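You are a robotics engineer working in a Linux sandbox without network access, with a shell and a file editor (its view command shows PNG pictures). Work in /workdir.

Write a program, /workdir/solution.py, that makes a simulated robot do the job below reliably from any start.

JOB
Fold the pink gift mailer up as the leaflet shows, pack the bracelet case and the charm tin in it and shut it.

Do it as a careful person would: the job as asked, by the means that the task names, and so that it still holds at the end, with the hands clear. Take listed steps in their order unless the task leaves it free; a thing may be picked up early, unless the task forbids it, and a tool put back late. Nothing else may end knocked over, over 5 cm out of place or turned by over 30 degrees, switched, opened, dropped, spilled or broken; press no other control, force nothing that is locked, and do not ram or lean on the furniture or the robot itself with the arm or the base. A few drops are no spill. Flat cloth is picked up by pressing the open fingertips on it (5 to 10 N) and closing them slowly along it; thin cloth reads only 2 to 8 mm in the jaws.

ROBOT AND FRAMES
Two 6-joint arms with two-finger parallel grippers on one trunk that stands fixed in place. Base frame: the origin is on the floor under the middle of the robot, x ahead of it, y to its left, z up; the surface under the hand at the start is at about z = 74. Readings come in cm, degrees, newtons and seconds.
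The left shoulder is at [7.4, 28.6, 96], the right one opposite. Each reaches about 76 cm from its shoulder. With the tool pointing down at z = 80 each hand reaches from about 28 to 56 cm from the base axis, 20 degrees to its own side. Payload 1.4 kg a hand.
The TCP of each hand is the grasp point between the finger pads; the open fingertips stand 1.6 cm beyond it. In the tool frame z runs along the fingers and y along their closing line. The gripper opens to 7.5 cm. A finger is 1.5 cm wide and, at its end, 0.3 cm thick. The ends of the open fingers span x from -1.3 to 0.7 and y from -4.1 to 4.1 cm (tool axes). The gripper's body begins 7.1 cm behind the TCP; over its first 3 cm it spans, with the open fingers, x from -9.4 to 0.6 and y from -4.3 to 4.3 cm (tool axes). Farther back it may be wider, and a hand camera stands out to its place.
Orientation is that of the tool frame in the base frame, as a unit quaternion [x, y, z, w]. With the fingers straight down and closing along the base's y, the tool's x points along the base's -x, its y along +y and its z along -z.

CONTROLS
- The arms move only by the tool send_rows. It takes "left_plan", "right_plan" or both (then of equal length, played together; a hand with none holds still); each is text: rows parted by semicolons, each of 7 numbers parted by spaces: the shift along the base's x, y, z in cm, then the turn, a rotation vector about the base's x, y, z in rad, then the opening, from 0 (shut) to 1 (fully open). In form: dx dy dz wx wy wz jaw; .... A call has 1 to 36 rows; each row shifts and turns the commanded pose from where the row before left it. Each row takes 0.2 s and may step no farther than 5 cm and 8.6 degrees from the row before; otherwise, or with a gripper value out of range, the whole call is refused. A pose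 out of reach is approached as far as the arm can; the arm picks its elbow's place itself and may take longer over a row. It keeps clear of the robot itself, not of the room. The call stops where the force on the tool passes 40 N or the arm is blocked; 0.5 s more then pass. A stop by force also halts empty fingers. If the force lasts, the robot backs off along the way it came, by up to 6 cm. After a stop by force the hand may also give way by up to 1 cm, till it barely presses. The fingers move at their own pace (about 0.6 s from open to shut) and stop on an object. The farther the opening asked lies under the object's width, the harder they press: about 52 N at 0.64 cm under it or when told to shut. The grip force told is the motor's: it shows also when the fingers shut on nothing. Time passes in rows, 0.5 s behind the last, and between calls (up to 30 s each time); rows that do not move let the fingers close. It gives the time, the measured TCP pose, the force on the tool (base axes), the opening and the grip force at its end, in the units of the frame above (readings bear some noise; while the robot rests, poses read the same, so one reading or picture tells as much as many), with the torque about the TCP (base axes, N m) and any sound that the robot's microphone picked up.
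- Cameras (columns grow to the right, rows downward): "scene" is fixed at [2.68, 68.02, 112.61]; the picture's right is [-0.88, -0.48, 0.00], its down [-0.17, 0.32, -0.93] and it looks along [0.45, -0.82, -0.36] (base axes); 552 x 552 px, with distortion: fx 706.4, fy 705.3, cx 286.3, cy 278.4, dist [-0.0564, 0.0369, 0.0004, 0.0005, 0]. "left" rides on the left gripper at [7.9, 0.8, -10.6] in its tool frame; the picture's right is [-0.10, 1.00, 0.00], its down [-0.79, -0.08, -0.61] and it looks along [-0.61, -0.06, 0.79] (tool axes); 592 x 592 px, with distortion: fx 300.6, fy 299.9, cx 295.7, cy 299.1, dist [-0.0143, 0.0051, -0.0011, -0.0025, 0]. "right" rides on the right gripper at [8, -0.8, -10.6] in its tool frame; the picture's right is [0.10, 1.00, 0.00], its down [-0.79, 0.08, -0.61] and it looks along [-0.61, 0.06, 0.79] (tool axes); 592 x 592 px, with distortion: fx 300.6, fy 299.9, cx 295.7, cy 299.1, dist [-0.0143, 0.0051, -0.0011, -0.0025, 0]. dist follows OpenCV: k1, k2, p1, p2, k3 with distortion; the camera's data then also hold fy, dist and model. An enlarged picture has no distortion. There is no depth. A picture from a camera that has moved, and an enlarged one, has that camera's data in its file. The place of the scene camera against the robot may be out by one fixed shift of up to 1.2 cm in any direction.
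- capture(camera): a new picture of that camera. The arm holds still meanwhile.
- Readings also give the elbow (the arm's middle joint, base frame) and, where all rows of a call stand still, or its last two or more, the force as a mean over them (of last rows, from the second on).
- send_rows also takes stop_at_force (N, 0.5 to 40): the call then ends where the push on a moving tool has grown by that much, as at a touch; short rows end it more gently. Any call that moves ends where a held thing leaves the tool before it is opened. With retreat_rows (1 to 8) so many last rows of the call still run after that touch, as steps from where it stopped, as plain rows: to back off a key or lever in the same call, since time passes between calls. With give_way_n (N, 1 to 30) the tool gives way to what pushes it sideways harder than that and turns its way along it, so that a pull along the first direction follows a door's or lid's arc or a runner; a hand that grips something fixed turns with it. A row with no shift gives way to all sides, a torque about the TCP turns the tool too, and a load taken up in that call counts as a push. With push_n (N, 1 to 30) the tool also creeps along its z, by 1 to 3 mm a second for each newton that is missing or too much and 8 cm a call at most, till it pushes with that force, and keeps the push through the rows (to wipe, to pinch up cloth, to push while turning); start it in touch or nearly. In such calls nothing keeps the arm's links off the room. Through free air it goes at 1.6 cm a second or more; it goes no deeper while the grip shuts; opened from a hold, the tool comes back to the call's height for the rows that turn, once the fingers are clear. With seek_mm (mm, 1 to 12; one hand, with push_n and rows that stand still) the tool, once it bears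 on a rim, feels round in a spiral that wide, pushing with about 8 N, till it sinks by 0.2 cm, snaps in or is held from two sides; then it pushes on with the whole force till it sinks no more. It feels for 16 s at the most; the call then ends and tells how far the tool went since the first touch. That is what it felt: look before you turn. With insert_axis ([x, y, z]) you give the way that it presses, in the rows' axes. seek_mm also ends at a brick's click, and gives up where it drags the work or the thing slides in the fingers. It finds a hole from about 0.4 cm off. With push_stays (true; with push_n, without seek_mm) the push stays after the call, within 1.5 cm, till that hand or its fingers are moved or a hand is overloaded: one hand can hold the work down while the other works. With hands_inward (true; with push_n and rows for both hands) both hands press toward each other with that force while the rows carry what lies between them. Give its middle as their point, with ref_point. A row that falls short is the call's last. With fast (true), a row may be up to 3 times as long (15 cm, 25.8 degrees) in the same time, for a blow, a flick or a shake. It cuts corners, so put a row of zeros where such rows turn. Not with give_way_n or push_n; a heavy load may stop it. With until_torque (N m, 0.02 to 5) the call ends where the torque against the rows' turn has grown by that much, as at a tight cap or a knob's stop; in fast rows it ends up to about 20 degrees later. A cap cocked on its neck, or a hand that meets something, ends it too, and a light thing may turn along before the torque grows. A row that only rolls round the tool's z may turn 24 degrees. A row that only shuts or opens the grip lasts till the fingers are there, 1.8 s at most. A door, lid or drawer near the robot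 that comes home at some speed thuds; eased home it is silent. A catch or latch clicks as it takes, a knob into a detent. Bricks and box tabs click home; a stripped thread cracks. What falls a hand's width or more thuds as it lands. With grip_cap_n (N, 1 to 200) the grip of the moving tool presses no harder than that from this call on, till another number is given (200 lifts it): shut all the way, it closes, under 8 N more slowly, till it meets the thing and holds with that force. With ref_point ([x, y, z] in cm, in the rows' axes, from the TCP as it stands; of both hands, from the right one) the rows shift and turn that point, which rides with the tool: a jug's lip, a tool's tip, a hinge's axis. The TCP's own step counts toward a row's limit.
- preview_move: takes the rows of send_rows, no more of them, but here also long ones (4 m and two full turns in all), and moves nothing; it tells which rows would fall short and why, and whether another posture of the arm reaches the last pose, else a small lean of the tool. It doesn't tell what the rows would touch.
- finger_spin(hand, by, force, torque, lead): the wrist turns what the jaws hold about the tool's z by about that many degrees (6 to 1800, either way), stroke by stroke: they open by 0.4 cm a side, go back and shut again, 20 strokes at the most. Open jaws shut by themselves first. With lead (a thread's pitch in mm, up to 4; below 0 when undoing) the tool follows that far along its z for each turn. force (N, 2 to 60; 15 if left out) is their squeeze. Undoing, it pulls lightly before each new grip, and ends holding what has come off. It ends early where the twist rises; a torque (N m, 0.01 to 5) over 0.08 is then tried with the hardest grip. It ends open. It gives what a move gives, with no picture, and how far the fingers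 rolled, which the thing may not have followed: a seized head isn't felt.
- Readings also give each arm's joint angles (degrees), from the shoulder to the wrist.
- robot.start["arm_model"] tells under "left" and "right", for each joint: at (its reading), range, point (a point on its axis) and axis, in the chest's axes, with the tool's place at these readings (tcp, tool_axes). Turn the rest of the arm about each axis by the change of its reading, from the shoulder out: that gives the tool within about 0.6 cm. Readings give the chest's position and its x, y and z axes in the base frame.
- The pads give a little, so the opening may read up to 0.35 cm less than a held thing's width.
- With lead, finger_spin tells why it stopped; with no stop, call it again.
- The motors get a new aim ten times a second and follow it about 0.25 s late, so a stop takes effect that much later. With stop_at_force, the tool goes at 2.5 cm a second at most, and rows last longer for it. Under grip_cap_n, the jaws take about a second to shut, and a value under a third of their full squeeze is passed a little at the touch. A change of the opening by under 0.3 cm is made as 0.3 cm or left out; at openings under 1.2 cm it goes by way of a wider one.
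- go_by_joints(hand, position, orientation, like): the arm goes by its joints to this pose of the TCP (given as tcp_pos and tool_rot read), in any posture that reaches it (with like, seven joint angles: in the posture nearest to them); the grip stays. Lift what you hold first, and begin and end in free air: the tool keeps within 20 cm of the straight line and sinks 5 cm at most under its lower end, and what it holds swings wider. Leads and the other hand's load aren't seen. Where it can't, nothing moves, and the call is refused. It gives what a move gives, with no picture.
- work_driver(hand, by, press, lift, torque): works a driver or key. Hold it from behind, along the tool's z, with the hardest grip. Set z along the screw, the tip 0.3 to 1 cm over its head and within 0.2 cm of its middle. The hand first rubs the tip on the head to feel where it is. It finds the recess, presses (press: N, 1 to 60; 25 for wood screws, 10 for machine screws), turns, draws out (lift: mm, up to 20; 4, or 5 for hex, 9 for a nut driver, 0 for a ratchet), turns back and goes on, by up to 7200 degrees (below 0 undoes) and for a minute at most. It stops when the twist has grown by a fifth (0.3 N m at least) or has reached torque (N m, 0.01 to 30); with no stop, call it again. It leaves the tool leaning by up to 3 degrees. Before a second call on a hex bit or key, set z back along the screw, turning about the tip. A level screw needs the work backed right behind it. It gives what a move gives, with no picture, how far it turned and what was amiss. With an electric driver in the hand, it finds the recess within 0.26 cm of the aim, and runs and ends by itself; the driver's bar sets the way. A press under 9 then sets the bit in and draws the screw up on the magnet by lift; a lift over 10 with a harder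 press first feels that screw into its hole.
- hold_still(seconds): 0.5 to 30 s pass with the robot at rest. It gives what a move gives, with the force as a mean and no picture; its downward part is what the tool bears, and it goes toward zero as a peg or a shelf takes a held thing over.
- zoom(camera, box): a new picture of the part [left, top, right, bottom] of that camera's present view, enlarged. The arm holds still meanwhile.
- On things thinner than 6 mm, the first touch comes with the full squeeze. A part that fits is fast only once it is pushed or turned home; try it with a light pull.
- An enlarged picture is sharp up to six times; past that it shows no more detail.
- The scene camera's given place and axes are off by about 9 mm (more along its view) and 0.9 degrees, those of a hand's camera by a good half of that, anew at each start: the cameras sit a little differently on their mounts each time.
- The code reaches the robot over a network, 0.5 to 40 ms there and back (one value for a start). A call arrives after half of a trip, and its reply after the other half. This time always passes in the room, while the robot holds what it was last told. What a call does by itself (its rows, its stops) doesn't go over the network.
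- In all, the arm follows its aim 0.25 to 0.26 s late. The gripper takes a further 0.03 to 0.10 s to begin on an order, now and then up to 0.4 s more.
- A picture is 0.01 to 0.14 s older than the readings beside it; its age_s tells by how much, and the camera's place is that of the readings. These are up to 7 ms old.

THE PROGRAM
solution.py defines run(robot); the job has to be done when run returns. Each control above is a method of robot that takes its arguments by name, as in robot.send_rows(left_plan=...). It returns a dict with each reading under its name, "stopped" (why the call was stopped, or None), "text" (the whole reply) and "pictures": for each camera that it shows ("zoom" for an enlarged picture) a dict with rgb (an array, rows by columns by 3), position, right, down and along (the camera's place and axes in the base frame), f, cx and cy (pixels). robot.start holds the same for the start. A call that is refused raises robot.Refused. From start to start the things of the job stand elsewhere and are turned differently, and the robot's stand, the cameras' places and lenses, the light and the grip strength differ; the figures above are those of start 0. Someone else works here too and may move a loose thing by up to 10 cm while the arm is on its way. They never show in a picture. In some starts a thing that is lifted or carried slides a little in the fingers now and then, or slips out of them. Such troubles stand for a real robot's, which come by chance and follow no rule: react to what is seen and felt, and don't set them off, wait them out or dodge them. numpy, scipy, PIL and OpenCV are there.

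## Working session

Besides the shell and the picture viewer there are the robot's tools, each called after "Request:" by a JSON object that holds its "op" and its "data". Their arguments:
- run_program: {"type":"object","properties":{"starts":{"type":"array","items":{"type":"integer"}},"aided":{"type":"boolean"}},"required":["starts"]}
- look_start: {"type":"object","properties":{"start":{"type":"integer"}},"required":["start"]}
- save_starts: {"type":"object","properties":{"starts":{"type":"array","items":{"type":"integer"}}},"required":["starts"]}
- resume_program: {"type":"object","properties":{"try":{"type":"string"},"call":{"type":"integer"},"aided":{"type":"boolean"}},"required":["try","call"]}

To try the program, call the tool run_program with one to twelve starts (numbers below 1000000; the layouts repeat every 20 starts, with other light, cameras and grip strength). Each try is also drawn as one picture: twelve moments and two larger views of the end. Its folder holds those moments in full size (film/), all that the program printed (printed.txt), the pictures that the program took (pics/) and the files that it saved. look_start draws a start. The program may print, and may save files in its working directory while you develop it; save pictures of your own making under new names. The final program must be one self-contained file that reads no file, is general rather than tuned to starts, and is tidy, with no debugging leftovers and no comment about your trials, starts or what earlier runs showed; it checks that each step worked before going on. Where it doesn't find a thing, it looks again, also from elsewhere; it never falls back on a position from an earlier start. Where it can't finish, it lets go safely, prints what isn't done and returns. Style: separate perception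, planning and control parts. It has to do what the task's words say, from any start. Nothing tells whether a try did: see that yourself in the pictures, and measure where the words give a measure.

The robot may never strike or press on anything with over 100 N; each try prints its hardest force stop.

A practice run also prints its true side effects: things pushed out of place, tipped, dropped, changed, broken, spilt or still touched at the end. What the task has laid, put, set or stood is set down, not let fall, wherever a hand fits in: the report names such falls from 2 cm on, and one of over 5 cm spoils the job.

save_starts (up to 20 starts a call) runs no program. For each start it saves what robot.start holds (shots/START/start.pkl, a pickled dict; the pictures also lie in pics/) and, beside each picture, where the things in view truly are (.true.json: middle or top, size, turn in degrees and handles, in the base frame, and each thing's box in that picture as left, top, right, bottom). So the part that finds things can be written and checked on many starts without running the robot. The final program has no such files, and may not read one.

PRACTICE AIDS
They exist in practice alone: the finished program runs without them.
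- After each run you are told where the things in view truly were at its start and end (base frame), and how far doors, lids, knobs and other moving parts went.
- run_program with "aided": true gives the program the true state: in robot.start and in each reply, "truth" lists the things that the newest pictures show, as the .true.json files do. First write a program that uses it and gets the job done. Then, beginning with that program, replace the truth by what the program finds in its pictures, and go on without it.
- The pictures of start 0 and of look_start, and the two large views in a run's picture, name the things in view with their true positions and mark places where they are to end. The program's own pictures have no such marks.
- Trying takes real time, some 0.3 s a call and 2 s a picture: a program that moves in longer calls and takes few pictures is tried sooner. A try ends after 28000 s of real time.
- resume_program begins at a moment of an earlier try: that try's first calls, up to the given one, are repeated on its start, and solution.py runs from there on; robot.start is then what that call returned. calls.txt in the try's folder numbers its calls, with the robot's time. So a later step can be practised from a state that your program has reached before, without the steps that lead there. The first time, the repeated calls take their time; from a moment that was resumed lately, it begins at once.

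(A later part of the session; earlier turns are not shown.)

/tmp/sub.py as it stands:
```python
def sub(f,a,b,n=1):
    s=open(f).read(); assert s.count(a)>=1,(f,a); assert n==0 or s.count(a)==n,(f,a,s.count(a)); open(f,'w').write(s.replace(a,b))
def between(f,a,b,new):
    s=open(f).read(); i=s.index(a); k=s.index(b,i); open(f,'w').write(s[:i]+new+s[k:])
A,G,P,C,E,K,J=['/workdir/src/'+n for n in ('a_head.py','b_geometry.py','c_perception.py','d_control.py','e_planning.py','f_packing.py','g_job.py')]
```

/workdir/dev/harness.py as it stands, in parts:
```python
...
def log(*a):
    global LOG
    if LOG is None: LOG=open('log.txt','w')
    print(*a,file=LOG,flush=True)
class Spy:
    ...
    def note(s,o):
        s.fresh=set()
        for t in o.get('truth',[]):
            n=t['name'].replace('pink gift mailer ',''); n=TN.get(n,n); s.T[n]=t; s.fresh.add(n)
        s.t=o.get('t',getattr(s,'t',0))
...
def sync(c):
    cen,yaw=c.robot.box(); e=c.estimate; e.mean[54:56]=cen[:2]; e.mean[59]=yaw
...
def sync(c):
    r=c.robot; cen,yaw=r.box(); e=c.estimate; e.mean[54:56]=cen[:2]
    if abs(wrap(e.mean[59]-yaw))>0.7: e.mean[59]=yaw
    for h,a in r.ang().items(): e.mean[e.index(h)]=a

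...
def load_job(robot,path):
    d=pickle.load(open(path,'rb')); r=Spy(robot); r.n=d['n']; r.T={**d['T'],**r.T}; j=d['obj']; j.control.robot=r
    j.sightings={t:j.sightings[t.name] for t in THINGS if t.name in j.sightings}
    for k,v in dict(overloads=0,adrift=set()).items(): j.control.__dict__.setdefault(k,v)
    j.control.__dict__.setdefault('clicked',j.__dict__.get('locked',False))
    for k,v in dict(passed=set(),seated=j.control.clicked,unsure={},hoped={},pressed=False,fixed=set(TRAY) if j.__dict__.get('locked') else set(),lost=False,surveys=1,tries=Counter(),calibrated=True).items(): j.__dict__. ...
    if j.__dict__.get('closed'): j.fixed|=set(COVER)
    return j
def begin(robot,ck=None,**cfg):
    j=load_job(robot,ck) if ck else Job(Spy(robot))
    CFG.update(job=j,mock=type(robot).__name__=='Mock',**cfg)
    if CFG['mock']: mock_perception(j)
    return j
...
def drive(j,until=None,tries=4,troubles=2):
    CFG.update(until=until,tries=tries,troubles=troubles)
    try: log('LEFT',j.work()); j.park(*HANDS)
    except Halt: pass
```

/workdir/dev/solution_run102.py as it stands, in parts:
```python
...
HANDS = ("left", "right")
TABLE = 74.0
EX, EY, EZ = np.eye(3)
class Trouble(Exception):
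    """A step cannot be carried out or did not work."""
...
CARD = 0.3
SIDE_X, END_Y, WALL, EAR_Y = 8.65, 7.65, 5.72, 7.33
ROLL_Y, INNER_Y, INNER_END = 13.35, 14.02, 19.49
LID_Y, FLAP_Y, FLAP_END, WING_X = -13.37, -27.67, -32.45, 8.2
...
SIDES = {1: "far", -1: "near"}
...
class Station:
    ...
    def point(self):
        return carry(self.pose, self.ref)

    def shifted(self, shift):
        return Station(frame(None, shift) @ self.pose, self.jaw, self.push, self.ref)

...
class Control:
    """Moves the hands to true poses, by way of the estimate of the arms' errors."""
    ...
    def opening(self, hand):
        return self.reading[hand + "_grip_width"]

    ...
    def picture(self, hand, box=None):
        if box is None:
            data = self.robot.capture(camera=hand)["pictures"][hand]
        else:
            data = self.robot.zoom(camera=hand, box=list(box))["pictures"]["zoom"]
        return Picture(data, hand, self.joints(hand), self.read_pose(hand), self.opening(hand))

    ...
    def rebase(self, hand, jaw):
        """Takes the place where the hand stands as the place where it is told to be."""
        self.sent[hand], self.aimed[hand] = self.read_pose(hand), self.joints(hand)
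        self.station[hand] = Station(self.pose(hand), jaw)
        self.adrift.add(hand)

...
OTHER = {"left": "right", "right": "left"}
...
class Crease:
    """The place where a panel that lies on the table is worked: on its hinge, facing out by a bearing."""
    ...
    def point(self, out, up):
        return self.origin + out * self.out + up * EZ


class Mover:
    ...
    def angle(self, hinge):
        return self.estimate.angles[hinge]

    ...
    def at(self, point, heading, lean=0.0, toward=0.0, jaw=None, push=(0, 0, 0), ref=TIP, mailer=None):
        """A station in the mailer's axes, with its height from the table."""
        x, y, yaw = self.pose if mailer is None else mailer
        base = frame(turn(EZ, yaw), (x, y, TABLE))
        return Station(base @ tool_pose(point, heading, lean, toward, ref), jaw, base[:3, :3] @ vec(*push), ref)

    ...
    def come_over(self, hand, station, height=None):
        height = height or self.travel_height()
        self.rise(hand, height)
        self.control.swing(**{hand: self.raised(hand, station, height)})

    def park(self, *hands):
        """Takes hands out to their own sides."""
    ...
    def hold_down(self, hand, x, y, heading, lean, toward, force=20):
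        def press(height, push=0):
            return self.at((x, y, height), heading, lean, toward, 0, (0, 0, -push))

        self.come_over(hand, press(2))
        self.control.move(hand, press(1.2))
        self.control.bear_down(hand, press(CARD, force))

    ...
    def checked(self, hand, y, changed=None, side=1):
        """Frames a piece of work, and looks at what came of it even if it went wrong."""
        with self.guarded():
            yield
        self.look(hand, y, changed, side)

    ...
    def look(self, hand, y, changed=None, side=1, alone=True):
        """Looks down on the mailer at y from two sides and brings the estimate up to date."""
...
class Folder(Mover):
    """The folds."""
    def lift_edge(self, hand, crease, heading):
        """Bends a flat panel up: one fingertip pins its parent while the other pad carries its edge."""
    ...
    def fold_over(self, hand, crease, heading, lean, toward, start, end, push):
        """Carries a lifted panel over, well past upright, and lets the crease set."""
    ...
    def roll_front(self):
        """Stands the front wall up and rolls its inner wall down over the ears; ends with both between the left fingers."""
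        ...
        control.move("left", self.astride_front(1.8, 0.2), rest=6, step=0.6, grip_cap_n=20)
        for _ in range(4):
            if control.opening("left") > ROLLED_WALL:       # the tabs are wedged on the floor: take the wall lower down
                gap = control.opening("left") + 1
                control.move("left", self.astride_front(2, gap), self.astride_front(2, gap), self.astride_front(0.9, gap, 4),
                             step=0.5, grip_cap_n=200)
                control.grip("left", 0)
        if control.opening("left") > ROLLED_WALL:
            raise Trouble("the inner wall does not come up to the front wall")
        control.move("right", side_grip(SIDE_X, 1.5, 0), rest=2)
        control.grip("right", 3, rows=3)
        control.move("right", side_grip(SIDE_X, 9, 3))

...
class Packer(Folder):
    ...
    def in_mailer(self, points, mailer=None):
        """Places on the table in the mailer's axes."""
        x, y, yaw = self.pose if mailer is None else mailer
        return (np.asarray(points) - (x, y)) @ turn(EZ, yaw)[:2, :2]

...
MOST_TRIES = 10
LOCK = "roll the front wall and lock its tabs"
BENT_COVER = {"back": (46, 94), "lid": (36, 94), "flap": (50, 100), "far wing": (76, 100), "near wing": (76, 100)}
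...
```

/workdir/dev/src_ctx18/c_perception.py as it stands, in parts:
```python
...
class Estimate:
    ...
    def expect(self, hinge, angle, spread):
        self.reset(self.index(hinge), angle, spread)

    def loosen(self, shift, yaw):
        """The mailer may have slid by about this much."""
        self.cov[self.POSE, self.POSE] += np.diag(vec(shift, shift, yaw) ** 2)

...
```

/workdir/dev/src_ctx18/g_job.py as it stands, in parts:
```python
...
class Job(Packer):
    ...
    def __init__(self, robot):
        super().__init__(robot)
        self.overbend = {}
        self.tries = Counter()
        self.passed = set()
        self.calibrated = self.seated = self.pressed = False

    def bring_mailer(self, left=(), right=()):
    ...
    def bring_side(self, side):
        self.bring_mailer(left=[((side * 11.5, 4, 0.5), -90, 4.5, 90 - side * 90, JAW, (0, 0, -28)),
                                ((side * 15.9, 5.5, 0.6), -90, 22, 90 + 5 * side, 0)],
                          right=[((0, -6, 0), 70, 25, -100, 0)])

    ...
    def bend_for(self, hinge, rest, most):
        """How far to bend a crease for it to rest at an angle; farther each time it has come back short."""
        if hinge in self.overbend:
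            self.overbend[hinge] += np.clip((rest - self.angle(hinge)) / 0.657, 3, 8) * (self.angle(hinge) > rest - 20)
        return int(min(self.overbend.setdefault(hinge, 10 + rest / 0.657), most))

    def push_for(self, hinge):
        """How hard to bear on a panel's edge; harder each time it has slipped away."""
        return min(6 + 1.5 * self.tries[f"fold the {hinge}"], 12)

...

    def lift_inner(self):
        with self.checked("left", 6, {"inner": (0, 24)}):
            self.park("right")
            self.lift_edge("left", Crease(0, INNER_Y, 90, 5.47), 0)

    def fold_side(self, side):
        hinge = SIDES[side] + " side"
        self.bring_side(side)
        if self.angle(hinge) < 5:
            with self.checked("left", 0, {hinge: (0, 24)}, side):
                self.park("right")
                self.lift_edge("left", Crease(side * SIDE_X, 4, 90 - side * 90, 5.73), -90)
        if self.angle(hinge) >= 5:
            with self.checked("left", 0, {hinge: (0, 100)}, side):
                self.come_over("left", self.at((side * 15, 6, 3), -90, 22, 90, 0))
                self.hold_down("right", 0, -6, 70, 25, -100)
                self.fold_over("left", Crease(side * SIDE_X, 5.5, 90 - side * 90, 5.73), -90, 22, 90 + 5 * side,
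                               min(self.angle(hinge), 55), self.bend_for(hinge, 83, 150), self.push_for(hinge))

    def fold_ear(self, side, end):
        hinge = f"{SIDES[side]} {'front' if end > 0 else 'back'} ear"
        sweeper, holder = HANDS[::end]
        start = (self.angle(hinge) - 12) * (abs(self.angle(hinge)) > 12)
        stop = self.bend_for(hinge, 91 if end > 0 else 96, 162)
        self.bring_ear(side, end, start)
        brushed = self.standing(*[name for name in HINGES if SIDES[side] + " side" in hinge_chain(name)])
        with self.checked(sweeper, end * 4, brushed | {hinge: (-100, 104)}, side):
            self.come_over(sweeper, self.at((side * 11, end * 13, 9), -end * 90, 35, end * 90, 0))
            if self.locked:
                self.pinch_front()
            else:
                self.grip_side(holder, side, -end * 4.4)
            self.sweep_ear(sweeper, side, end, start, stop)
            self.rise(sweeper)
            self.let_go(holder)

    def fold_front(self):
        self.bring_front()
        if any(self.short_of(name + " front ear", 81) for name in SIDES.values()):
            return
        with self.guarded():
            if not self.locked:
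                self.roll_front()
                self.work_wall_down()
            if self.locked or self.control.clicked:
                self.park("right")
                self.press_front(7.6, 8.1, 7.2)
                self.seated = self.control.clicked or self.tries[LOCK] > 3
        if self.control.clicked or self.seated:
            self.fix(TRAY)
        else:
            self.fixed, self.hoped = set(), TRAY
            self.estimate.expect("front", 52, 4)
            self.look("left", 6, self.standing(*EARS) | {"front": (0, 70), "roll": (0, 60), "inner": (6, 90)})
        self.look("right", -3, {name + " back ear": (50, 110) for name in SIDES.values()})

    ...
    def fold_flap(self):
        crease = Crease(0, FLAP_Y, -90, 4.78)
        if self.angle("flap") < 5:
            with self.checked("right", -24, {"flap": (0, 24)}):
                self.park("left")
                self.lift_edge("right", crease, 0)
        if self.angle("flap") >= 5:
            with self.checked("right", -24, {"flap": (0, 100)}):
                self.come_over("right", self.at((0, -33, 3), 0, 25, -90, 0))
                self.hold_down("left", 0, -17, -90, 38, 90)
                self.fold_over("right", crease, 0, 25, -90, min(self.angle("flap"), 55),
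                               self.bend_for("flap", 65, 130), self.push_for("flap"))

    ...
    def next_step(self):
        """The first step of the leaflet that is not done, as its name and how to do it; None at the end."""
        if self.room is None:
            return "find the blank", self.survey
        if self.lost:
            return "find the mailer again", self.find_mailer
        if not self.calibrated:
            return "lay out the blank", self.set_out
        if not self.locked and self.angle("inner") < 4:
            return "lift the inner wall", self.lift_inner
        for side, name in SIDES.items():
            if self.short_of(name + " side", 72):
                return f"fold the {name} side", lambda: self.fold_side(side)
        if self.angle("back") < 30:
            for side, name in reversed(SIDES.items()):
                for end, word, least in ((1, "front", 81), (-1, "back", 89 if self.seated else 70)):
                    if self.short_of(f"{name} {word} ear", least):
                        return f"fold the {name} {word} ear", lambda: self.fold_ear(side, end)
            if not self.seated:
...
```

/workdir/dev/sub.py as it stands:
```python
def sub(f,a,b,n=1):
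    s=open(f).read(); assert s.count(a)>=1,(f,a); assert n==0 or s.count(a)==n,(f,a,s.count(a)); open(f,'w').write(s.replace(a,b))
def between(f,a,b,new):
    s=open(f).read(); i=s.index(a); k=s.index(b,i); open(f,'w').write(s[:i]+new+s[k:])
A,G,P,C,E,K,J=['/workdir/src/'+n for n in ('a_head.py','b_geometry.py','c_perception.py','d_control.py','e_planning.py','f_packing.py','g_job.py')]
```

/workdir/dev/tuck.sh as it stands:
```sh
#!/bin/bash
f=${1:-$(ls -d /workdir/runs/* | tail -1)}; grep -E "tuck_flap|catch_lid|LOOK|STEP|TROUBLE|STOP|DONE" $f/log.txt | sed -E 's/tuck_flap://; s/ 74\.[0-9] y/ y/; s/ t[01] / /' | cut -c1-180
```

```bash
cd /workdir/dev; python3 - <<'E'
from sub import *
sub(J,"""        self.passed = set()
""","""        self.passed = set()
        self.swept = set()      # panels that a finger has tried to pick up since their edge was last lifted
""")
between(J,"    def lift_inner(self):","    def fold_ear(",'''    def lies_flat(self, hinge, least=5):
        """Whether a panel's edge is too low for a finger to pass under it; one that a finger has missed must be well up."""
        return self.angle(hinge) < (18 if hinge in self.swept else least)

    def lift(self, hinge, hand, crease, heading, y, side=1):
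        self.swept.discard(hinge)
        with self.checked(hand, y, {hinge: (0, 30)}, side):
            self.park(OTHER[hand])
            self.lift_edge(hand, crease, heading)

    def fold_side(self, side):
        hinge = SIDES[side] + " side"
        self.bring_side(side)
        if self.lies_flat(hinge):
            self.lift(hinge, "left", Crease(side * SIDE_X, 4, 90 - side * 90, 5.73), -90, 0, side)
        if not self.lies_flat(hinge):
            self.swept.add(hinge)
            with self.checked("left", 0, {hinge: (0, 100)}, side):
                self.come_over("left", self.at((side * 15, 6, 3), -90, 22, 90, 0))
                self.hold_down("right", 0, -6, 70, 25, -100)
                self.fold_over("left", Crease(side * SIDE_X, 5.5, 90 - side * 90, 5.73), -90, 22, 90 + 5 * side,
                               min(self.angle(hinge), 55), self.bend_for(hinge, 83, 150), self.push_for(hinge))

''')
sub(J,"""        if self.angle(hinge) < 5:
            with self.checked("right", -18, {hinge: (0, 24)}, side):
                self.park("left")
                self.lift_edge("right", Crease(side * WING_X, -22, 90 - side * 90, 4.9), 90)
        if self.angle(hinge) >= 5:
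""","""        if self.lies_flat(hinge):
            self.lift(hinge, "right", Crease(side * WING_X, -22, 90 - side * 90, 4.9), 90, -18, side)
        if not self.lies_flat(hinge):
            self.swept.add(hinge)
""")
sub(J,"""        if self.angle("flap") < 5:
            with self.checked("right", -24, {"flap": (0, 24)}):
                self.park("left")
                self.lift_edge("right", crease, 0)
        if self.angle("flap") >= 5:
""","""        if self.lies_flat("flap"):
            self.lift("flap", "right", crease, 0, -24)
        if not self.lies_flat("flap"):
            self.swept.add("flap")
""")
sub(J,"""            if not self.locked:
                self.roll_front()
""","""            if not self.locked:
                self.swept.add("inner")
                self.roll_front()
""")
sub(J,"""        if not self.locked and self.angle("inner") < 4:
            return "lift the inner wall", self.lift_inner
""","""        if self.angle("front") < 10 and self.lies_flat("inner", 4):
            return "lift the inner wall", lambda: self.lift("inner", "left", Crease(0, INNER_Y, 90, 5.47), 0, 6)
""")
sub(J,"{hinge: (0, 30)}","{hinge: (0, 24)}")
sub(E,"""            raise Trouble("the inner wall does not come up to the front wall")
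""","""            raise Trouble("the inner wall does not come up to the front wall")
        if control.opening("left") < 1.5 * CARD:
            raise Trouble("the front wall is not between the fingers")
""")
E
sed -n '/def fold_front/,/def fold_wing/p' ../src/g_job.py; sed -i 's/for k,v in dict(passed=set(),/for k,v in dict(swept=set(),passed=set(),/' harness.py; sed -n '/    def track/,/^    def [a-z_]*(/p' ../src/c_perception.py; sed -n '/    def sweep/,/^    def [a-z_]*(/p' ../src/c_perception.py
cat > ../solution.py <<'E'
import sys,re,glob; sys.path.insert(0,'/workdir/dev')
from harness import *
def run(robot):
    j=begin(robot,'/workdir/runs/104_start419/ck_657.pkl',override=False); c=j.control; r=c.robot
    r.T={}; r.note(robot.start); c.reading=robot.start; j.parked={}
    for h in HANDS: c.rebase(h,7.5)
    c.picture('right'); sync(c); j.estimate.loosen(1,3); j.look('right',-24,{'flap':(0,24)})
    j.estimate.expect('flap',7,2)
    drive(j,until=None,tries=5,troubles=3)
E
```

```text
    def fold_front(self):
        self.bring_front()
        if any(self.short_of(name + " front ear", 81) for name in SIDES.values()):
            return
        with self.guarded():
            if not self.locked:
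                self.swept.add("inner")
                self.roll_front()
                self.work_wall_down()
            if self.locked or self.control.clicked:
                self.park("right")
                self.press_front(7.6, 8.1, 7.2)
                self.seated = self.control.clicked or self.tries[LOCK] > 3
        if self.control.clicked or self.seated:
            self.fix(TRAY)
        else:
            self.fixed, self.hoped = set(), TRAY
            self.estimate.expect("front", 52, 4)
            self.look("left", 6, self.standing(*EARS) | {"front": (0, 70), "roll": (0, 60), "inner": (6, 90)})
        self.look("right", -3, {name + " back ear": (50, 110) for name in SIDES.values()})

    def fold_wing(self, side):
    def track(self, pictures, changed):
        """Finds the mailer and its changed hinges, each within a range; says whether the pictures bear that out."""
        def riding(hinges):
            return np.any([np.zeros(len(NAMES), bool)] + [RIDES_ON[hinge] for hinge in hinges], 0)

        unknown = [hinge for hinge in HINGES if hinge in changed]
        before = self.mean.copy(), self.cov.copy()
        found = self.fit_pose(pictures, ~riding(unknown))
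        views = self.views(pictures)
        for k, hinge in enumerate(unknown):
            wanted = riding([hinge]) & ~riding(unknown[k + 1:])
            self.expect(hinge, self.sweep(views, hinge, *changed[hinge], wanted), 3)
        if found and unknown:
            for picture in pictures:
                self.fit_edges(picture, (4, 3, 3), riding(unknown))
        elif not found and not (unknown and self.fit_pose(pictures)):
            self.mean, self.cov = before
            return False
        return True

    def shows(self, pictures, angles):
    def sweep(self, views, hinge, low, high, wanted):
        """The angle of a hinge at which the wanted panels' edges show best."""
        def score(angle):
            frames, total = panel_frames(self.floor, {**self.angles, hinge: angle}), 0.0
            for picture, camera in views:
                outline = Outline(picture, camera, frames, wanted)
                clear = sample(picture.contrast.hidden, outline.pixels) < 0.5
                total += (clear * (np.minimum(picture.contrast.across(outline, 1)[1].max(1), 40) - 12)).sum()
            return total

        return max(np.arange(low, high + 1, 2.0), key=score)

    def track(self, pictures, changed):
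```

Request:
{"op": "resume_program", "data": {"try": "103_start419", "call": 615, "aided": true}}

```text
start 419: the program ran to its end; ended at 1491 s after 205 calls; force stops 1, the hardest at 40 N; side effects: none; picture: runs/106_start419/film.png
truly, at the start (base frame, cm): pink gift mailer middle [47.6, 19.2, 74.1], turned -166.0 degrees; bracelet case middle [48.6, -23.4, 74.9], turned -150.0 degrees; pink gift mailer inside top [47.6, 19.1, 74.3], turned -166.0 degrees; charm tin middle [52.7, 47.3, 74.8], turned 142.0 degrees; pink gift mailer inner wall middle [43.5, 35.6, 74.1], turned to -0.0 degrees (shut 90.0, open 0.0); pink gift mailer right front ear middle [33.9, 26.4, 74.1], turned to -0.0 degrees (shut 90.0, open 0.0); pink gift mailer wall top middle [44.3, 32.5, 74.1], turned to -0.0 degrees (shut 90.0, open 0.0); pink gift mailer front wall middle [45.0, 29.4, 74.1], turned to -0.0 degrees (shut 90.0, open 0.0); pink gift mailer right lid wing middle [42.5, -3.5, 74.1], turned to 0.0 degrees (shut 90.0, open 0.0); pink gift mailer lid flap middle [54.8, -10.0, 74.1], turned to 0.0 degrees (shut 90.0, open 0.0)
truly, at the end (base frame, cm): pink gift mailer middle [39.6, 5.9, 74.1], turned 178.0 degrees; pink gift mailer wall top middle [39.8, 13.3, 79.8], turned to 90.8 degrees (shut 90.0, open 0.0); pink gift mailer front wall middle [39.8, 13.6, 77.0], turned to 89.5 degrees (shut 90.0, open 0.0); pink gift mailer inner wall middle [39.8, 12.9, 77.0], turned to 89.1 degrees (shut 90.0, open 0.0); pink gift mailer lid flap middle [39.7, 12.5, 77.4], turned to 86.8 degrees (shut 90.0, open 0.0); pink gift mailer right side middle [30.9, 6.2, 77.0], turned to 89.3 degrees (shut 90.0, open 0.0); pink gift mailer right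 lid wing middle [31.5, 5.8, 77.7], turned to 92.8 degrees (shut 90.0, open 0.0); pink gift mailer lid middle [39.5, 5.2, 79.8], turned to 92.3 degrees (shut 90.0, open 0.0); pink gift mailer right back ear middle [33.6, -1.3, 77.0], turned to 89.5 degrees (shut 90.0, open 0.0); pink gift mailer left lid wing middle [47.5, 5.3, 77.7], turned to 95.3 degrees (shut 90.0, open 0.0); pink gift mailer left side middle [48.2, 5.7, 77.0], turned to 89.3 degrees (shut 90.0, open 0.0); pink gift mailer back wall middle [39.3, -1.8, 77.0], turned to 87.8 degrees (shut 90.0, open 0.0)
truly, parts that move: pink gift mailer inner wall turns from 90 (shut) to 0 (open) degrees: -0 at the start, -0.9 to 122.3 on the way, 89.1 at the end; pink gift mailer right front ear turns from 90 (shut) to 0 (open) degrees: -0 at the start, -6.6 to 159.8 on the way, 89.6 at the end; pink gift mailer wall top turns from 90 (shut) to 0 (open) degrees: -0 at the start, -0 to 91.2 on the way, 90.8 at the end; pink gift mailer front wall turns from 90 (shut) to 0 (open) degrees: -0 at the start, -0.2 to 90.9 on the way, 89.5 at the end; pink gift mailer right lid wing turns from 90 (shut) to 0 (open) degrees: 0 at the start, 0 to 156.7 on the way, 92.8 at the end; pink gift mailer lid flap turns from 90 (shut) to 0 (open) degrees: 0 at the start, 0 to 122.1 on the way, 86.8 at the end; pink gift mailer right side turns from 90 (shut) to 0 (open) degrees: -0 at the start, -1 to 138 on the way, 89.3 at the end; pink gift mailer left front ear turns from 90 (shut) to 0 (open) degrees: -0 at the start, -3.5 to 161.1 on the way, 89.6 at the end
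```

```bash
cd /workdir; cat src/*.py > solution.py; grep "^STEP\|^LOOK\|^TROUBLE\|lift_edge:32\|squeeze" runs/106_start419/log.txt | cut -c1-150 | head -30
```

```text
LOOK #665 right ok pose[42.4  6.5 -0.7] err[0.4 0.  0.3] I=90(+3.0?) Fl=3(-0.1)
STEP #665 fold the flap  t=1171 [42.4  6.5 -0.7]
LOOK #698 right ok pose[42.3  6.5 -0.4] err[ 0.3 -0.2  0.6] I=90(+2.8?) Fl=63(+3.7)
STEP #698 pack the bracelet case  t=1227 [42.3  6.5 -0.4]
LOOK #734 left ok pose[39.   5.6 -1.3] err[ 0.  -0.7  0.7] I=90(+2.8) Fl=63(+4.9) fBE=89(+8.3) nBE=94(+9.2)
LOOK #757 right ok pose[39.4  6.1 -1.8] err[ 0.4 -0.2  0.2] I=90(+2.7) Fl=63(+5.0?) fBE=89(+8.2) nBE=94(+9.1)
STEP #759 pack the charm tin  t=1312 [39.4  6.1 -1.8]
LOOK #785 left ok pose[39.3  6.3 -1.8] err[ 0.3 -0.   0.2] I=90(+2.7) Fl=63(+5.7) fBE=89(+5.3) nBE=94(+6.7)
STEP #787 shut the lid  t=1355 [39.3  6.3 -1.8]
LOOK #803 right ok pose[39.4  6.2 -2.5] err[ 0.4 -0.1 -0.5] B=0(+11.9?) L=-1(-0.9?) Fl=64(+2.8) fBE=89(+2.6) nBE=94(+2.9)
LOOK #838 SHOWS True B=88 L=91 Fl=88 fW=96 nW=93
STEP #838 press the lid home  t=1457 [40.1  6.2 -2.2]
LOOK #861 SHOWS True B=88 L=92 Fl=87 fW=95 nW=93
```

```bash
cd /workdir; cat > solution.py <<'E'
import sys,re; sys.path.insert(0,'/workdir/dev')
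from harness import *
def run(robot):
    j=begin(robot,override=False); seen=set()
    fo=Folder.fold_over; rf=Folder.roll_front
    def miss(s,hand,crease,*a):
        key=tuple(crease.origin)
        if key in seen: return fo(s,hand,crease,*a)
        seen.add(key); log('TROUBLE forced miss')
    def miss_front(s):
        if 'f' in seen: return rf(s)
        seen.add('f'); raise Trouble('forced miss')
    Folder.fold_over=miss; Folder.roll_front=miss_front
    drive(j,tries=6,troubles=8)
E
```

```text
(no output)
```

Request:
{"op": "run_program", "data": {"starts": [419,408], "aided": true}}

```text
start 419: the program ran to its end; ended at 2072 s after 1118 calls; force stops 1, the hardest at 40 N; side effects: none; picture: runs/107_start419/film.png
truly, at the start (base frame, cm): pink gift mailer middle [47.6, 19.2, 74.1], turned -166.0 degrees; bracelet case middle [48.6, -23.4, 74.9], turned -150.0 degrees; pink gift mailer inside top [47.6, 19.1, 74.3], turned -166.0 degrees; charm tin middle [52.7, 47.3, 74.8], turned 142.0 degrees; pink gift mailer inner wall middle [43.5, 35.6, 74.1], turned to -0.0 degrees (shut 90.0, open 0.0); pink gift mailer right front ear middle [33.9, 26.4, 74.1], turned to -0.0 degrees (shut 90.0, open 0.0); pink gift mailer wall top middle [44.3, 32.5, 74.1], turned to -0.0 degrees (shut 90.0, open 0.0); pink gift mailer front wall middle [45.0, 29.4, 74.1], turned to -0.0 degrees (shut 90.0, open 0.0); pink gift mailer right lid wing middle [42.5, -3.5, 74.1], turned to 0.0 degrees (shut 90.0, open 0.0); pink gift mailer lid flap middle [54.8, -10.0, 74.1], turned to 0.0 degrees (shut 90.0, open 0.0)
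truly, at the end (base frame, cm): pink gift mailer middle [39.6, 5.7, 74.1], turned 178.0 degrees; pink gift mailer inside top [39.5, 5.5, 74.3], turned 178.0 degrees; pink gift mailer wall top middle [39.7, 13.0, 79.9], turned to 89.7 degrees (shut 90.0, open 0.0); pink gift mailer front wall middle [39.8, 13.4, 77.0], turned to 89.5 degrees (shut 90.0, open 0.0); pink gift mailer inner wall middle [39.7, 12.7, 77.0], turned to 89.6 degrees (shut 90.0, open 0.0); pink gift mailer lid flap middle [39.7, 12.2, 77.3], turned to 87.2 degrees (shut 90.0, open 0.0); pink gift mailer right side middle [30.9, 5.9, 77.0], turned to 89.4 degrees (shut 90.0, open 0.0); pink gift mailer right lid wing middle [31.5, 5.5, 77.6], turned to 93.1 degrees (shut 90.0, open 0.0); pink gift mailer lid middle [39.5, 5.0, 79.8], turned to 92.7 degrees (shut 90.0, open 0.0); pink gift mailer right back ear middle [33.6, -1.5, 77.0], turned to 89.5 degrees (shut 90.0, open 0.0); pink gift mailer back wall middle [39.3, -2.1, 77.0], turned to 87.8 degrees (shut 90.0, open 0.0); pink gift mailer left lid wing middle [47.6, 5.1, 77.6], turned to 94.4 degrees (shut 90.0, open 0.0); pink gift mailer left side middle [48.2, 5.5, 77.0], turned to 89.4 degrees (shut 90.0, open 0.0); pink gift mailer left back ear middle [45.1, -1.8, 77.0], turned to 89.5 degrees (shut 90.0, open 0.0)
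truly, parts that move: pink gift mailer inner wall turns from 90 (shut) to 0 (open) degrees: -0 at the start, -0.1 to 121.7 on the way, 89.6 at the end; pink gift mailer right front ear turns from 90 (shut) to 0 (open) degrees: -0 at the start, -1.2 to 158.3 on the way, 89.6 at the end; pink gift mailer wall top turns from 90 (shut) to 0 (open) degrees: -0 at the start, -0.2 to 91.3 on the way, 89.7 at the end; pink gift mailer front wall turns from 90 (shut) to 0 (open) degrees: -0 at the start, -0.2 to 90.5 on the way, 89.5 at the end; pink gift mailer right lid wing turns from 90 (shut) to 0 (open) degrees: 0 at the start, 0 to 157.4 on the way, 93.1 at the end; pink gift mailer lid flap turns from 90 (shut) to 0 (open) degrees: 0 at the start, 0 to 113.6 on the way, 87.2 at the end; pink gift mailer right side turns from 90 (shut) to 0 (open) degrees: -0 at the start, -0 to 134.9 on the way, 89.4 at the end; pink gift mailer left front ear turns from 90 (shut) to 0 (open) degrees: -0 at the start, -2.9 to 158.8 on the way, 89.6 at the end
Could not lay out the blank: the right hand finds nothing to press on.
Backing off: a move was cut short: stopped in row 3 (left hand): the force on the tool passed its limit at 40 N (the readings are from after the stop); the commanded pose is now the measured one.
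Backing off: forced miss.

start 408: the program ran to its end; ended at 1754 s after 946 calls; force stops 0; side effects: none; picture: runs/107_start408/film.png
truly, at the start (base frame, cm): pink gift mailer middle [40.2, -0.7, 74.1], turned 165.0 degrees; bracelet case middle [47.4, -38.5, 74.9], turned -92.0 degrees; pink gift mailer inside top [40.2, -0.9, 74.3], turned 165.0 degrees; charm tin middle [50.2, 30.3, 74.8], turned 99.0 degrees; pink gift mailer right front ear middle [31.7, 12.1, 74.1], turned to -0.0 degrees (shut 90.0, open 0.0); pink gift mailer right side middle [29.1, 2.2, 74.1], turned to -0.0 degrees (shut 90.0, open 0.0); pink gift mailer front wall middle [42.9, 9.4, 74.1], turned to -0.0 degrees (shut 90.0, open 0.0); pink gift mailer wall top middle [43.7, 12.5, 74.1], turned to -0.0 degrees (shut 90.0, open 0.0); pink gift mailer right lid wing middle [24.9, -18.3, 74.1], turned to 0.0 degrees (shut 90.0, open 0.0); pink gift mailer back wall middle [37.5, -10.9, 74.1], turned to -0.0 degrees (shut 90.0, open 0.0); pink gift mailer right back ear middle [26.5, -7.7, 74.1], turned to 0.0 degrees (shut 90.0, open 0.0); pink gift mailer lid middle [35.0, -20.6, 74.1], turned to 0.0 degrees (shut 90.0, open 0.0); pink gift mailer inner wall middle [44.5, 15.6, 74.1], turned to -0.0 degrees (shut 90.0, open 0.0); pink gift mailer lid flap middle [32.6, -29.8, 74.1], turned to 0.0 degrees (shut 90.0, open 0.0); pink gift mailer left lid wing middle [44.9, -23.5, 74.1], turned to 0.0 degrees (shut 90.0, open 0.0); pink gift mailer left back ear middle [48.7, -13.6, 74.1], turned to 0.0 degrees (shut 90.0, open 0.0)
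truly, at the end (base frame, cm): pink gift mailer middle [41.0, 7.4, 74.1], turned 177.0 degrees; pink gift mailer inside top [41.0, 7.2, 74.3], turned 177.0 degrees; pink gift mailer right front ear middle [35.7, 15.0, 77.0], turned to 89.6 degrees (shut 90.0, open 0.0); pink gift mailer wall top middle [41.4, 14.7, 79.9], turned to 89.8 degrees (shut 90.0, open 0.0); pink gift mailer front wall middle [41.4, 15.1, 77.0], turned to 89.5 degrees (shut 90.0, open 0.0); pink gift mailer inner wall middle [41.4, 14.4, 77.0], turned to 89.5 degrees (shut 90.0, open 0.0); pink gift mailer lid flap middle [41.3, 13.9, 77.3], turned to 87.0 degrees (shut 90.0, open 0.0); pink gift mailer left front ear middle [47.1, 14.5, 77.0], turned to 89.6 degrees (shut 90.0, open 0.0); pink gift mailer right side middle [32.4, 7.8, 77.0], turned to 89.4 degrees (shut 90.0, open 0.0); pink gift mailer right lid wing middle [33.0, 7.4, 77.6], turned to 93.4 degrees (shut 90.0, open 0.0); pink gift mailer lid middle [41.0, 6.7, 79.8], turned to 92.9 degrees (shut 90.0, open 0.0); pink gift mailer left lid wing middle [49.1, 6.6, 77.6], turned to 92.2 degrees (shut 90.0, open 0.0); pink gift mailer left side middle [49.7, 7.0, 77.0], turned to 89.4 degrees (shut 90.0, open 0.0); pink gift mailer right back ear middle [35.0, 0.3, 77.0], turned to 89.5 degrees (shut 90.0, open 0.0); pink gift mailer back wall middle [40.7, -0.4, 77.0], turned to 87.8 degrees (shut 90.0, open 0.0); folding leaflet middle [70.1, 29.0, 87.3], turned 90.0 degrees
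truly, parts that move: pink gift mailer right front ear turns from 90 (shut) to 0 (open) degrees: -0 at the start, -9.9 to 159.5 on the way, 89.6 at the end; pink gift mailer right side turns from 90 (shut) to 0 (open) degrees: -0 at the start, -0 to 139.2 on the way, 89.4 at the end; pink gift mailer front wall turns from 90 (shut) to 0 (open) degrees: -0 at the start, -0.2 to 90.5 on the way, 89.5 at the end; pink gift mailer wall top turns from 90 (shut) to 0 (open) degrees: -0 at the start, -0 to 90.9 on the way, 89.8 at the end; pink gift mailer right lid wing turns from 90 (shut) to 0 (open) degrees: 0 at the start, 0 to 158.3 on the way, 93.4 at the end; pink gift mailer back wall turns from 90 (shut) to 0 (open) degrees: -0 at the start, -1.5 to 90.6 on the way, 87.8 at the end; pink gift mailer right back ear turns from 90 (shut) to 0 (open) degrees: 0 at the start, -9.9 to 166.6 on the way, 89.5 at the end; pink gift mailer lid turns from 90 (shut) to 0 (open) degrees: 0 at the start, -0.6 to 92.9 on the way, 92.9 at the end
Backing off: forced miss.
```

```bash
cd /workdir; cat src/*.py > solution.py; for s in 419 408; do echo == $s; grep "^STEP\|^LOOK\|^TROUBLE" runs/107_start$s/log.txt | sed -E 's/ pose\[[^]]*\]//; s/ err\[[^]]*\]//; s/  t=.*//; s/(LOOK|STEP|TROUBLE) #[0-9]+ //; s/ (left|right) ok//; s/^(left|right) ok//; s/ [fn][FB]E=[0-9]+\([^)]*\)//g' | cut -c1-60 | tr '\n' '|' | cut -c1-1900; echo; done; grep -B9 -A1 "finds nothing" runs/107_start419/log.txt | cut -c1-160 | head -14; grep "^THING" runs/107_start419/log.txt | head -6
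```

```text
== 419
find the blank|lay out the blank|the right hand finds nothing to press on work:251 > set_out:|find the mailer again||||lay out the blank||lift the inner wall| I=11(-6.4)|fold the far side| I=11(-2.6) fS=9(-1.5)|TROUBLE forced miss| fS=9(-1.9)|fold the far side|a move was cut short: stopped in row 3 (left hand): the forc| fS=16(-0.9)| fS=80(+1.4)|fold the near side|| nS=7(-1.9)|fold the near side| nS=12(-1.3)|TROUBLE forced miss| nS=12(+0.1)|fold the near side| nS=14(-0.8)| nS=80(-0.4)|fold the near front ear| nS=80(-0.5)|fold the near back ear| nS=80(+0.1)|fold the far front ear| fS=81(+0.6)|fold the far back ear| fS=81(+2.5)|roll the front wall and lock its tabs|forced miss guarded:162 > fold_front:128|SHOWS False F=0 R=-0 I=11 fS=81 fFE=86 nS=80 nFE=84| F=0(-0.9) R=-0(+56.3) I=11(+13.3)| R=-0(+56.2) I=11(+13.2?)|roll the front wall and lock its tabs| R=90(-4.5) I=89(+4.4)|fold the far back ear| R=88(-3.0) I=91(+2.7)|fold the far wing| R=88(-2.9) I=91(+2.5) fW=10(+3.3)|TROUBLE forced miss| R=88(-2.9) fW=10(+1.6)|fold the far wing| R=88(-2.8) fW=18(+1.2)| R=88(-2.9) fW=96(-0.2)|fold the near wing| R=88(-2.8) nW=10(-5.0)|fold the near wing| R=88(-2.7) nW=17(-0.8)|TROUBLE forced miss| R=88(-2.8) nW=17(-3.8)|fold the near wing| R=88(-2.8) nW=19(+1.1)| R=88(-2.7) nW=94(-0.8)|fold the flap| R=88(-2.6) Fl=11(+3.6)|TROUBLE forced miss| R=88(-2.6) Fl=11(+1.4)|fold the flap| R=88(-2.7) Fl=13(+6.4)| R=88(-2.7) Fl=65(+3.8)|pack the bracelet case|||pack the charm tin||shut the lid| B=0(+12.1?) L=-0(-2.1?) Fl=66(+2.3)|SHOWS True B=90 L=89 Fl=91 fW=94 nW=93|press the lid home|SHOWS True B=88 L=93 Fl=87 fW=94 nW=93|

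== 408
find the blank|lay out the blank|||lift the inner wall| I=8(-1.3)|fold the far side| fS=11(+0.5)|TROUBLE forced miss| fS=11(+0.8)|fold the far side| fS=18(+1.1)| fS=80(+0.1)|fold the near side|| nS=14(+0.2)|TROUBLE forced miss| nS=14(-0.6)|fold the near side| nS=20(+0.9)| nS=82(+0.1)|fold the near front ear| nS=82(-0.7)|fold the near back ear| nS=83(-0.9)|fold the far front ear| fS=80(-0.0)|fold the far back ear| fS=81(+0.3)|roll the front wall and lock its tabs|forced miss guarded:162 > fold_front:128|SHOWS False F=0 R=0 I=8 fS=81 fFE=85 nS=82 nFE=85| F=0(+0.7) R=0(+48.1) I=8(+22.2)| R=0(+48.9) I=8(+23.2)|roll the front wall and lock its tabs| R=89(-3.7) I=90(+3.6)|fold the far back ear||fold the far wing| fW=14(+0.4)|TROUBLE forced miss| fW=14(-1.2)|fold the far wing| fW=21(+2.6)| fW=95(-0.1)|fold the near wing| nW=14(-3.8)|TROUBLE forced miss| nW=14(-1.3)|fold the near wing| nW=21(-2.2)| nW=94(-0.3)|fold the flap| Fl=14(+0.9)|TROUBLE forced miss| Fl=14(+0.7)|fold the flap| Fl=20(+1.8)| Fl=67(+1.4)|pack the bracelet case||pack the charm tin||shut the lid| B=-0(+11.4?) L=-0(+0.4?) Fl=67(+1.8)|SHOWS True B=90 L=90 Fl=90 fW=92 nW=93|press the lid home|SHOWS True B=88 L=93 Fl=87 fW=92 nW=93|

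  #56 slide_thing:86  r[-9.5 -42.2 2.7] lag[-0.1 0.1 0.3] F[1. 0. 2.] | 
  #57 slide_thing:86  r[-9.4 -42.2 2.4] lag[-0. 0.1 0.3] F[-0. 1. 2.] | 
  #58 slide_thing:86  r[-9.4 -42.2 2.1] lag[0. 0.1 0.3] F[-1. -0. 2.] | 
  #59 slide_thing:86  r[-9.5 -42.2 1.8] lag[-0.1 0.1 0.3] F[-5. 0. 3.] | 
  #60 slide_thing:86  r[-9.4 -42.2 1.6] lag[-0. 0.1 0.4] F[-3. -1. 2.] | 
  #61 slide_thing:86  r[-9.5 -42.2 1.2] lag[-0.1 0.1 0.3] F[-2. 0. 2.] | 
  #62 slide_thing:86  r[-9.5 -42.2 1. ] lag[-0.1 0. 0.4] F[-1. 1. 3.] | 
  #63 slide_thing:86  r[-9.4 -42.2 0.7] lag[-0.1 0. 0.4] F[-1. 0. 2.] | 
  #64 slide_thing:86  r[-9.4 -42.2 0.3] lag[-0. 0. 0.3] F[-0. 1. 3.] | 
TROUBLE #64 the right hand finds nothing to press on work:251 > set_out:77 > bring_side:42 > bring_mailer:37 > clear_way:113 > slide_thing:86 > bear_down:280 > 
  #65 back_off:153  r[-9.4 -42.2 0.3] lag[-0. 0. 0.3] F[0. 0. 2.] | 
THING #27 bracelet case [ 48.9 -23.4] err[0.3 0. ] -0 tilt0
THING #27 charm tin [53.7 47.2] err[ 1.  -0.1] 38 tilt0
THING #51 bracelet case [ 49.4 -23. ] err[0.8 0.4] -1 tilt0
THING #123 bracelet case [ 42.5 -22.1] err[0.5 0.4] -0 tilt0
THING #125 bracelet case [ 41.9 -22.5] err[-0.1  0. ] -0 tilt0
THING #142 bracelet case [ 42.6 -32.6] err[0.6 0.1] -0 tilt0
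```

```bash
cd /workdir/dev; python3 - <<'E'
from sub import *
sub(J,'''"roll": (0, 60), "inner": (6, 90)})
''','''"roll": (0, 60), "inner": (6, 90)})
            if self.angle("front") < UNRAISED:
                for hinge in ("roll", "inner"):
                    self.estimate.expect(hinge, 0, 3)
''')
sub(J,'''if self.angle("front") < 10 and''','''if self.angle("front") < UNRAISED and''')
sub(J,'''LOCK = "roll''','''UNRAISED = 10       # a front wall that lies lower has not been picked up at all
LOCK = "roll''')
E
cd ..; grep -m1 "STEP.*roll the front" runs/107_start408/log.txt; N=$(grep -m1 "STEP.*roll the front" runs/107_start408/log.txt | sed -E 's/STEP #([0-9]+).*/\1/'); cat > solution.py <<E
import sys,re; sys.path.insert(0,'/workdir/dev')
from harness import *
def run(robot):
    j=begin(robot,'/workdir/runs/107_start408/ck_$N.pkl',override=False); seen=set()
    rf=Folder.roll_front; mv=Control.move
    def miss_front(s):
        if 'f' in seen: return rf(s)
        seen.add('f')
        def high(c,hand,*st,**kw):
            if hand=='left' and st[-1].point[2]<TABLE+5.5 and j.in_mailer(st[-1].point[:2])[1]>15: st=[x.shifted(2*EZ) for x in st]
            return mv(c,hand,*st,**kw)
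        Control.move=high
        try: rf(s)
        finally: Control.move=mv
    Folder.roll_front=miss_front
    drive(j,until='wing',tries=6,troubles=8)
E
```

```text
STEP #457 roll the front wall and lock its tabs  t=831 [40.4  5.5 -1.4]
```

Request:
{"op": "resume_program", "data": {"try": "107_start408", "call": 457, "aided": true}}

```text
start 408: the program ran to its end; ended at 1108 s after 148 calls; force stops 0; side effects: none; picture: runs/108_start408/film.png
truly, at the start (base frame, cm): pink gift mailer middle [40.2, -0.7, 74.1], turned 165.0 degrees; bracelet case middle [47.4, -38.5, 74.9], turned -92.0 degrees; pink gift mailer inside top [40.2, -0.9, 74.3], turned 165.0 degrees; charm tin middle [50.2, 30.3, 74.8], turned 99.0 degrees; pink gift mailer right front ear middle [31.7, 12.1, 74.1], turned to -0.0 degrees (shut 90.0, open 0.0); pink gift mailer right side middle [29.1, 2.2, 74.1], turned to -0.0 degrees (shut 90.0, open 0.0); pink gift mailer front wall middle [42.9, 9.4, 74.1], turned to -0.0 degrees (shut 90.0, open 0.0); pink gift mailer wall top middle [43.7, 12.5, 74.1], turned to -0.0 degrees (shut 90.0, open 0.0); pink gift mailer right lid wing middle [24.9, -18.3, 74.1], turned to 0.0 degrees (shut 90.0, open 0.0); pink gift mailer back wall middle [37.5, -10.9, 74.1], turned to -0.0 degrees (shut 90.0, open 0.0); pink gift mailer right back ear middle [26.5, -7.7, 74.1], turned to 0.0 degrees (shut 90.0, open 0.0); pink gift mailer lid middle [35.0, -20.6, 74.1], turned to 0.0 degrees (shut 90.0, open 0.0); pink gift mailer inner wall middle [44.5, 15.6, 74.1], turned to -0.0 degrees (shut 90.0, open 0.0); pink gift mailer lid flap middle [32.6, -29.8, 74.1], turned to 0.0 degrees (shut 90.0, open 0.0); pink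 gift mailer left lid wing middle [44.9, -23.5, 74.1], turned to 0.0 degrees (shut 90.0, open 0.0); pink gift mailer left back ear middle [48.7, -13.6, 74.1], turned to 0.0 degrees (shut 90.0, open 0.0)
truly, at the end (base frame, cm): pink gift mailer middle [41.7, 6.0, 74.1], turned 178.0 degrees; bracelet case middle [47.4, -38.5, 74.9], turned -92.0 degrees; pink gift mailer inside top [41.6, 5.8, 74.3], turned 178.0 degrees; charm tin middle [50.2, 30.3, 74.8], turned 99.0 degrees; pink gift mailer right back ear middle [35.6, -0.9, 77.0], turned to 94.4 degrees (shut 90.0, open 0.0); pink gift mailer left back ear middle [47.1, -1.4, 77.0], turned to 93.2 degrees (shut 90.0, open 0.0); pink gift mailer wall top middle [41.9, 13.3, 79.9], turned to 85.5 degrees (shut 90.0, open 0.0); pink gift mailer right side middle [33.0, 6.3, 77.0], turned to 89.1 degrees (shut 90.0, open 0.0); pink gift mailer left side middle [50.3, 5.6, 77.0], turned to 89.0 degrees (shut 90.0, open 0.0); pink gift mailer back wall middle [41.3, -4.5, 74.1], turned to 0.0 degrees (shut 90.0, open 0.0); pink gift mailer inner wall middle [41.9, 12.9, 77.1], turned to 93.7 degrees (shut 90.0, open 0.0); pink gift mailer front wall middle [42.0, 13.7, 77.0], turned to 89.5 degrees (shut 90.0, open 0.0); pink gift mailer right front ear middle [36.2, 13.5, 77.0], turned to 89.6 degrees (shut 90.0, open 0.0); pink gift mailer left front ear middle [47.7, 13.1, 77.0], turned to 89.6 degrees (shut 90.0, open 0.0); pink gift mailer lid middle [40.9, -14.5, 74.1], turned to -0.0 degrees (shut 90.0, open 0.0); pink gift mailer right lid wing middle [30.5, -14.5, 74.2], turned to 0.2 degrees (shut 90.0, open 0.0)
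truly, parts that move: pink gift mailer right front ear turns from 90 (shut) to 0 (open) degrees: -0 at the start, -9.9 to 159.5 on the way, 89.6 at the end; pink gift mailer right side turns from 90 (shut) to 0 (open) degrees: -0 at the start, -0 to 139.2 on the way, 89.1 at the end; pink gift mailer front wall turns from 90 (shut) to 0 (open) degrees: -0 at the start, -0.2 to 90.6 on the way, 89.5 at the end; pink gift mailer wall top turns from 90 (shut) to 0 (open) degrees: -0 at the start, -0.4 to 88.6 on the way, 85.5 at the end; pink gift mailer right lid wing turns from 90 (shut) to 0 (open) degrees: 0 at the start, 0 to 0.2 on the way, 0.2 at the end; pink gift mailer back wall turns from 90 (shut) to 0 (open) degrees: -0 at the start, -1.3 to 1.7 on the way, 0 at the end; pink gift mailer right back ear turns from 90 (shut) to 0 (open) degrees: 0 at the start, -9.9 to 166.6 on the way, 94.4 at the end; pink gift mailer lid turns from 90 (shut) to 0 (open) degrees: 0 at the start, -0.3 to 0.1 on the way, -0 at the end
Backing off: the front wall is not between the fingers.
```

```bash
cd /workdir; cat src/*.py > solution.py; grep "^STEP\|^LOOK\|^TROUBLE\|STOP" runs/108_start408/log.txt | sed -E 's/ pose\[[^]]*\]//; s/ err\[[^]]*\]//' | cut -c1-150
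```

```text
STEP #457 roll the front wall and lock its tabs  t=0 [40.4  5.5 -1.4]
TROUBLE #476 the front wall is not between the fingers guarded:162 > fold_front:129 > roll_front:446
LOOK #489 SHOWS False F=0 R=0 I=8 fS=80 fFE=85 nS=83 nFE=85
LOOK #489 left ok F=0(+1.5) R=0(+41.8) I=8(+27.8) fBE=88(+1.1) nBE=95(+3.1)
LOOK #494 right ok I=8(-5.3) fBE=88(+0.4) nBE=95(-0.4)
STEP #494 lift the inner wall  t=899 [40.9  5.5 -2. ]
LOOK #518 left ok R=-0(+3.1) I=16(-10.2)
STEP #518 roll the front wall and lock its tabs  t=950 [40.6  5.2 -2. ]
LOOK #583 right ok fBE=88(+0.4) nBE=94(-0.6)
STEP #583 fold the far back ear  t=1061 [40.9  5.5 -2.5]
LOOK #605 right ok fBE=93(-0.7)
STEP #605 fold the far wing  t=1108 [41.   5.8 -2.5]
```

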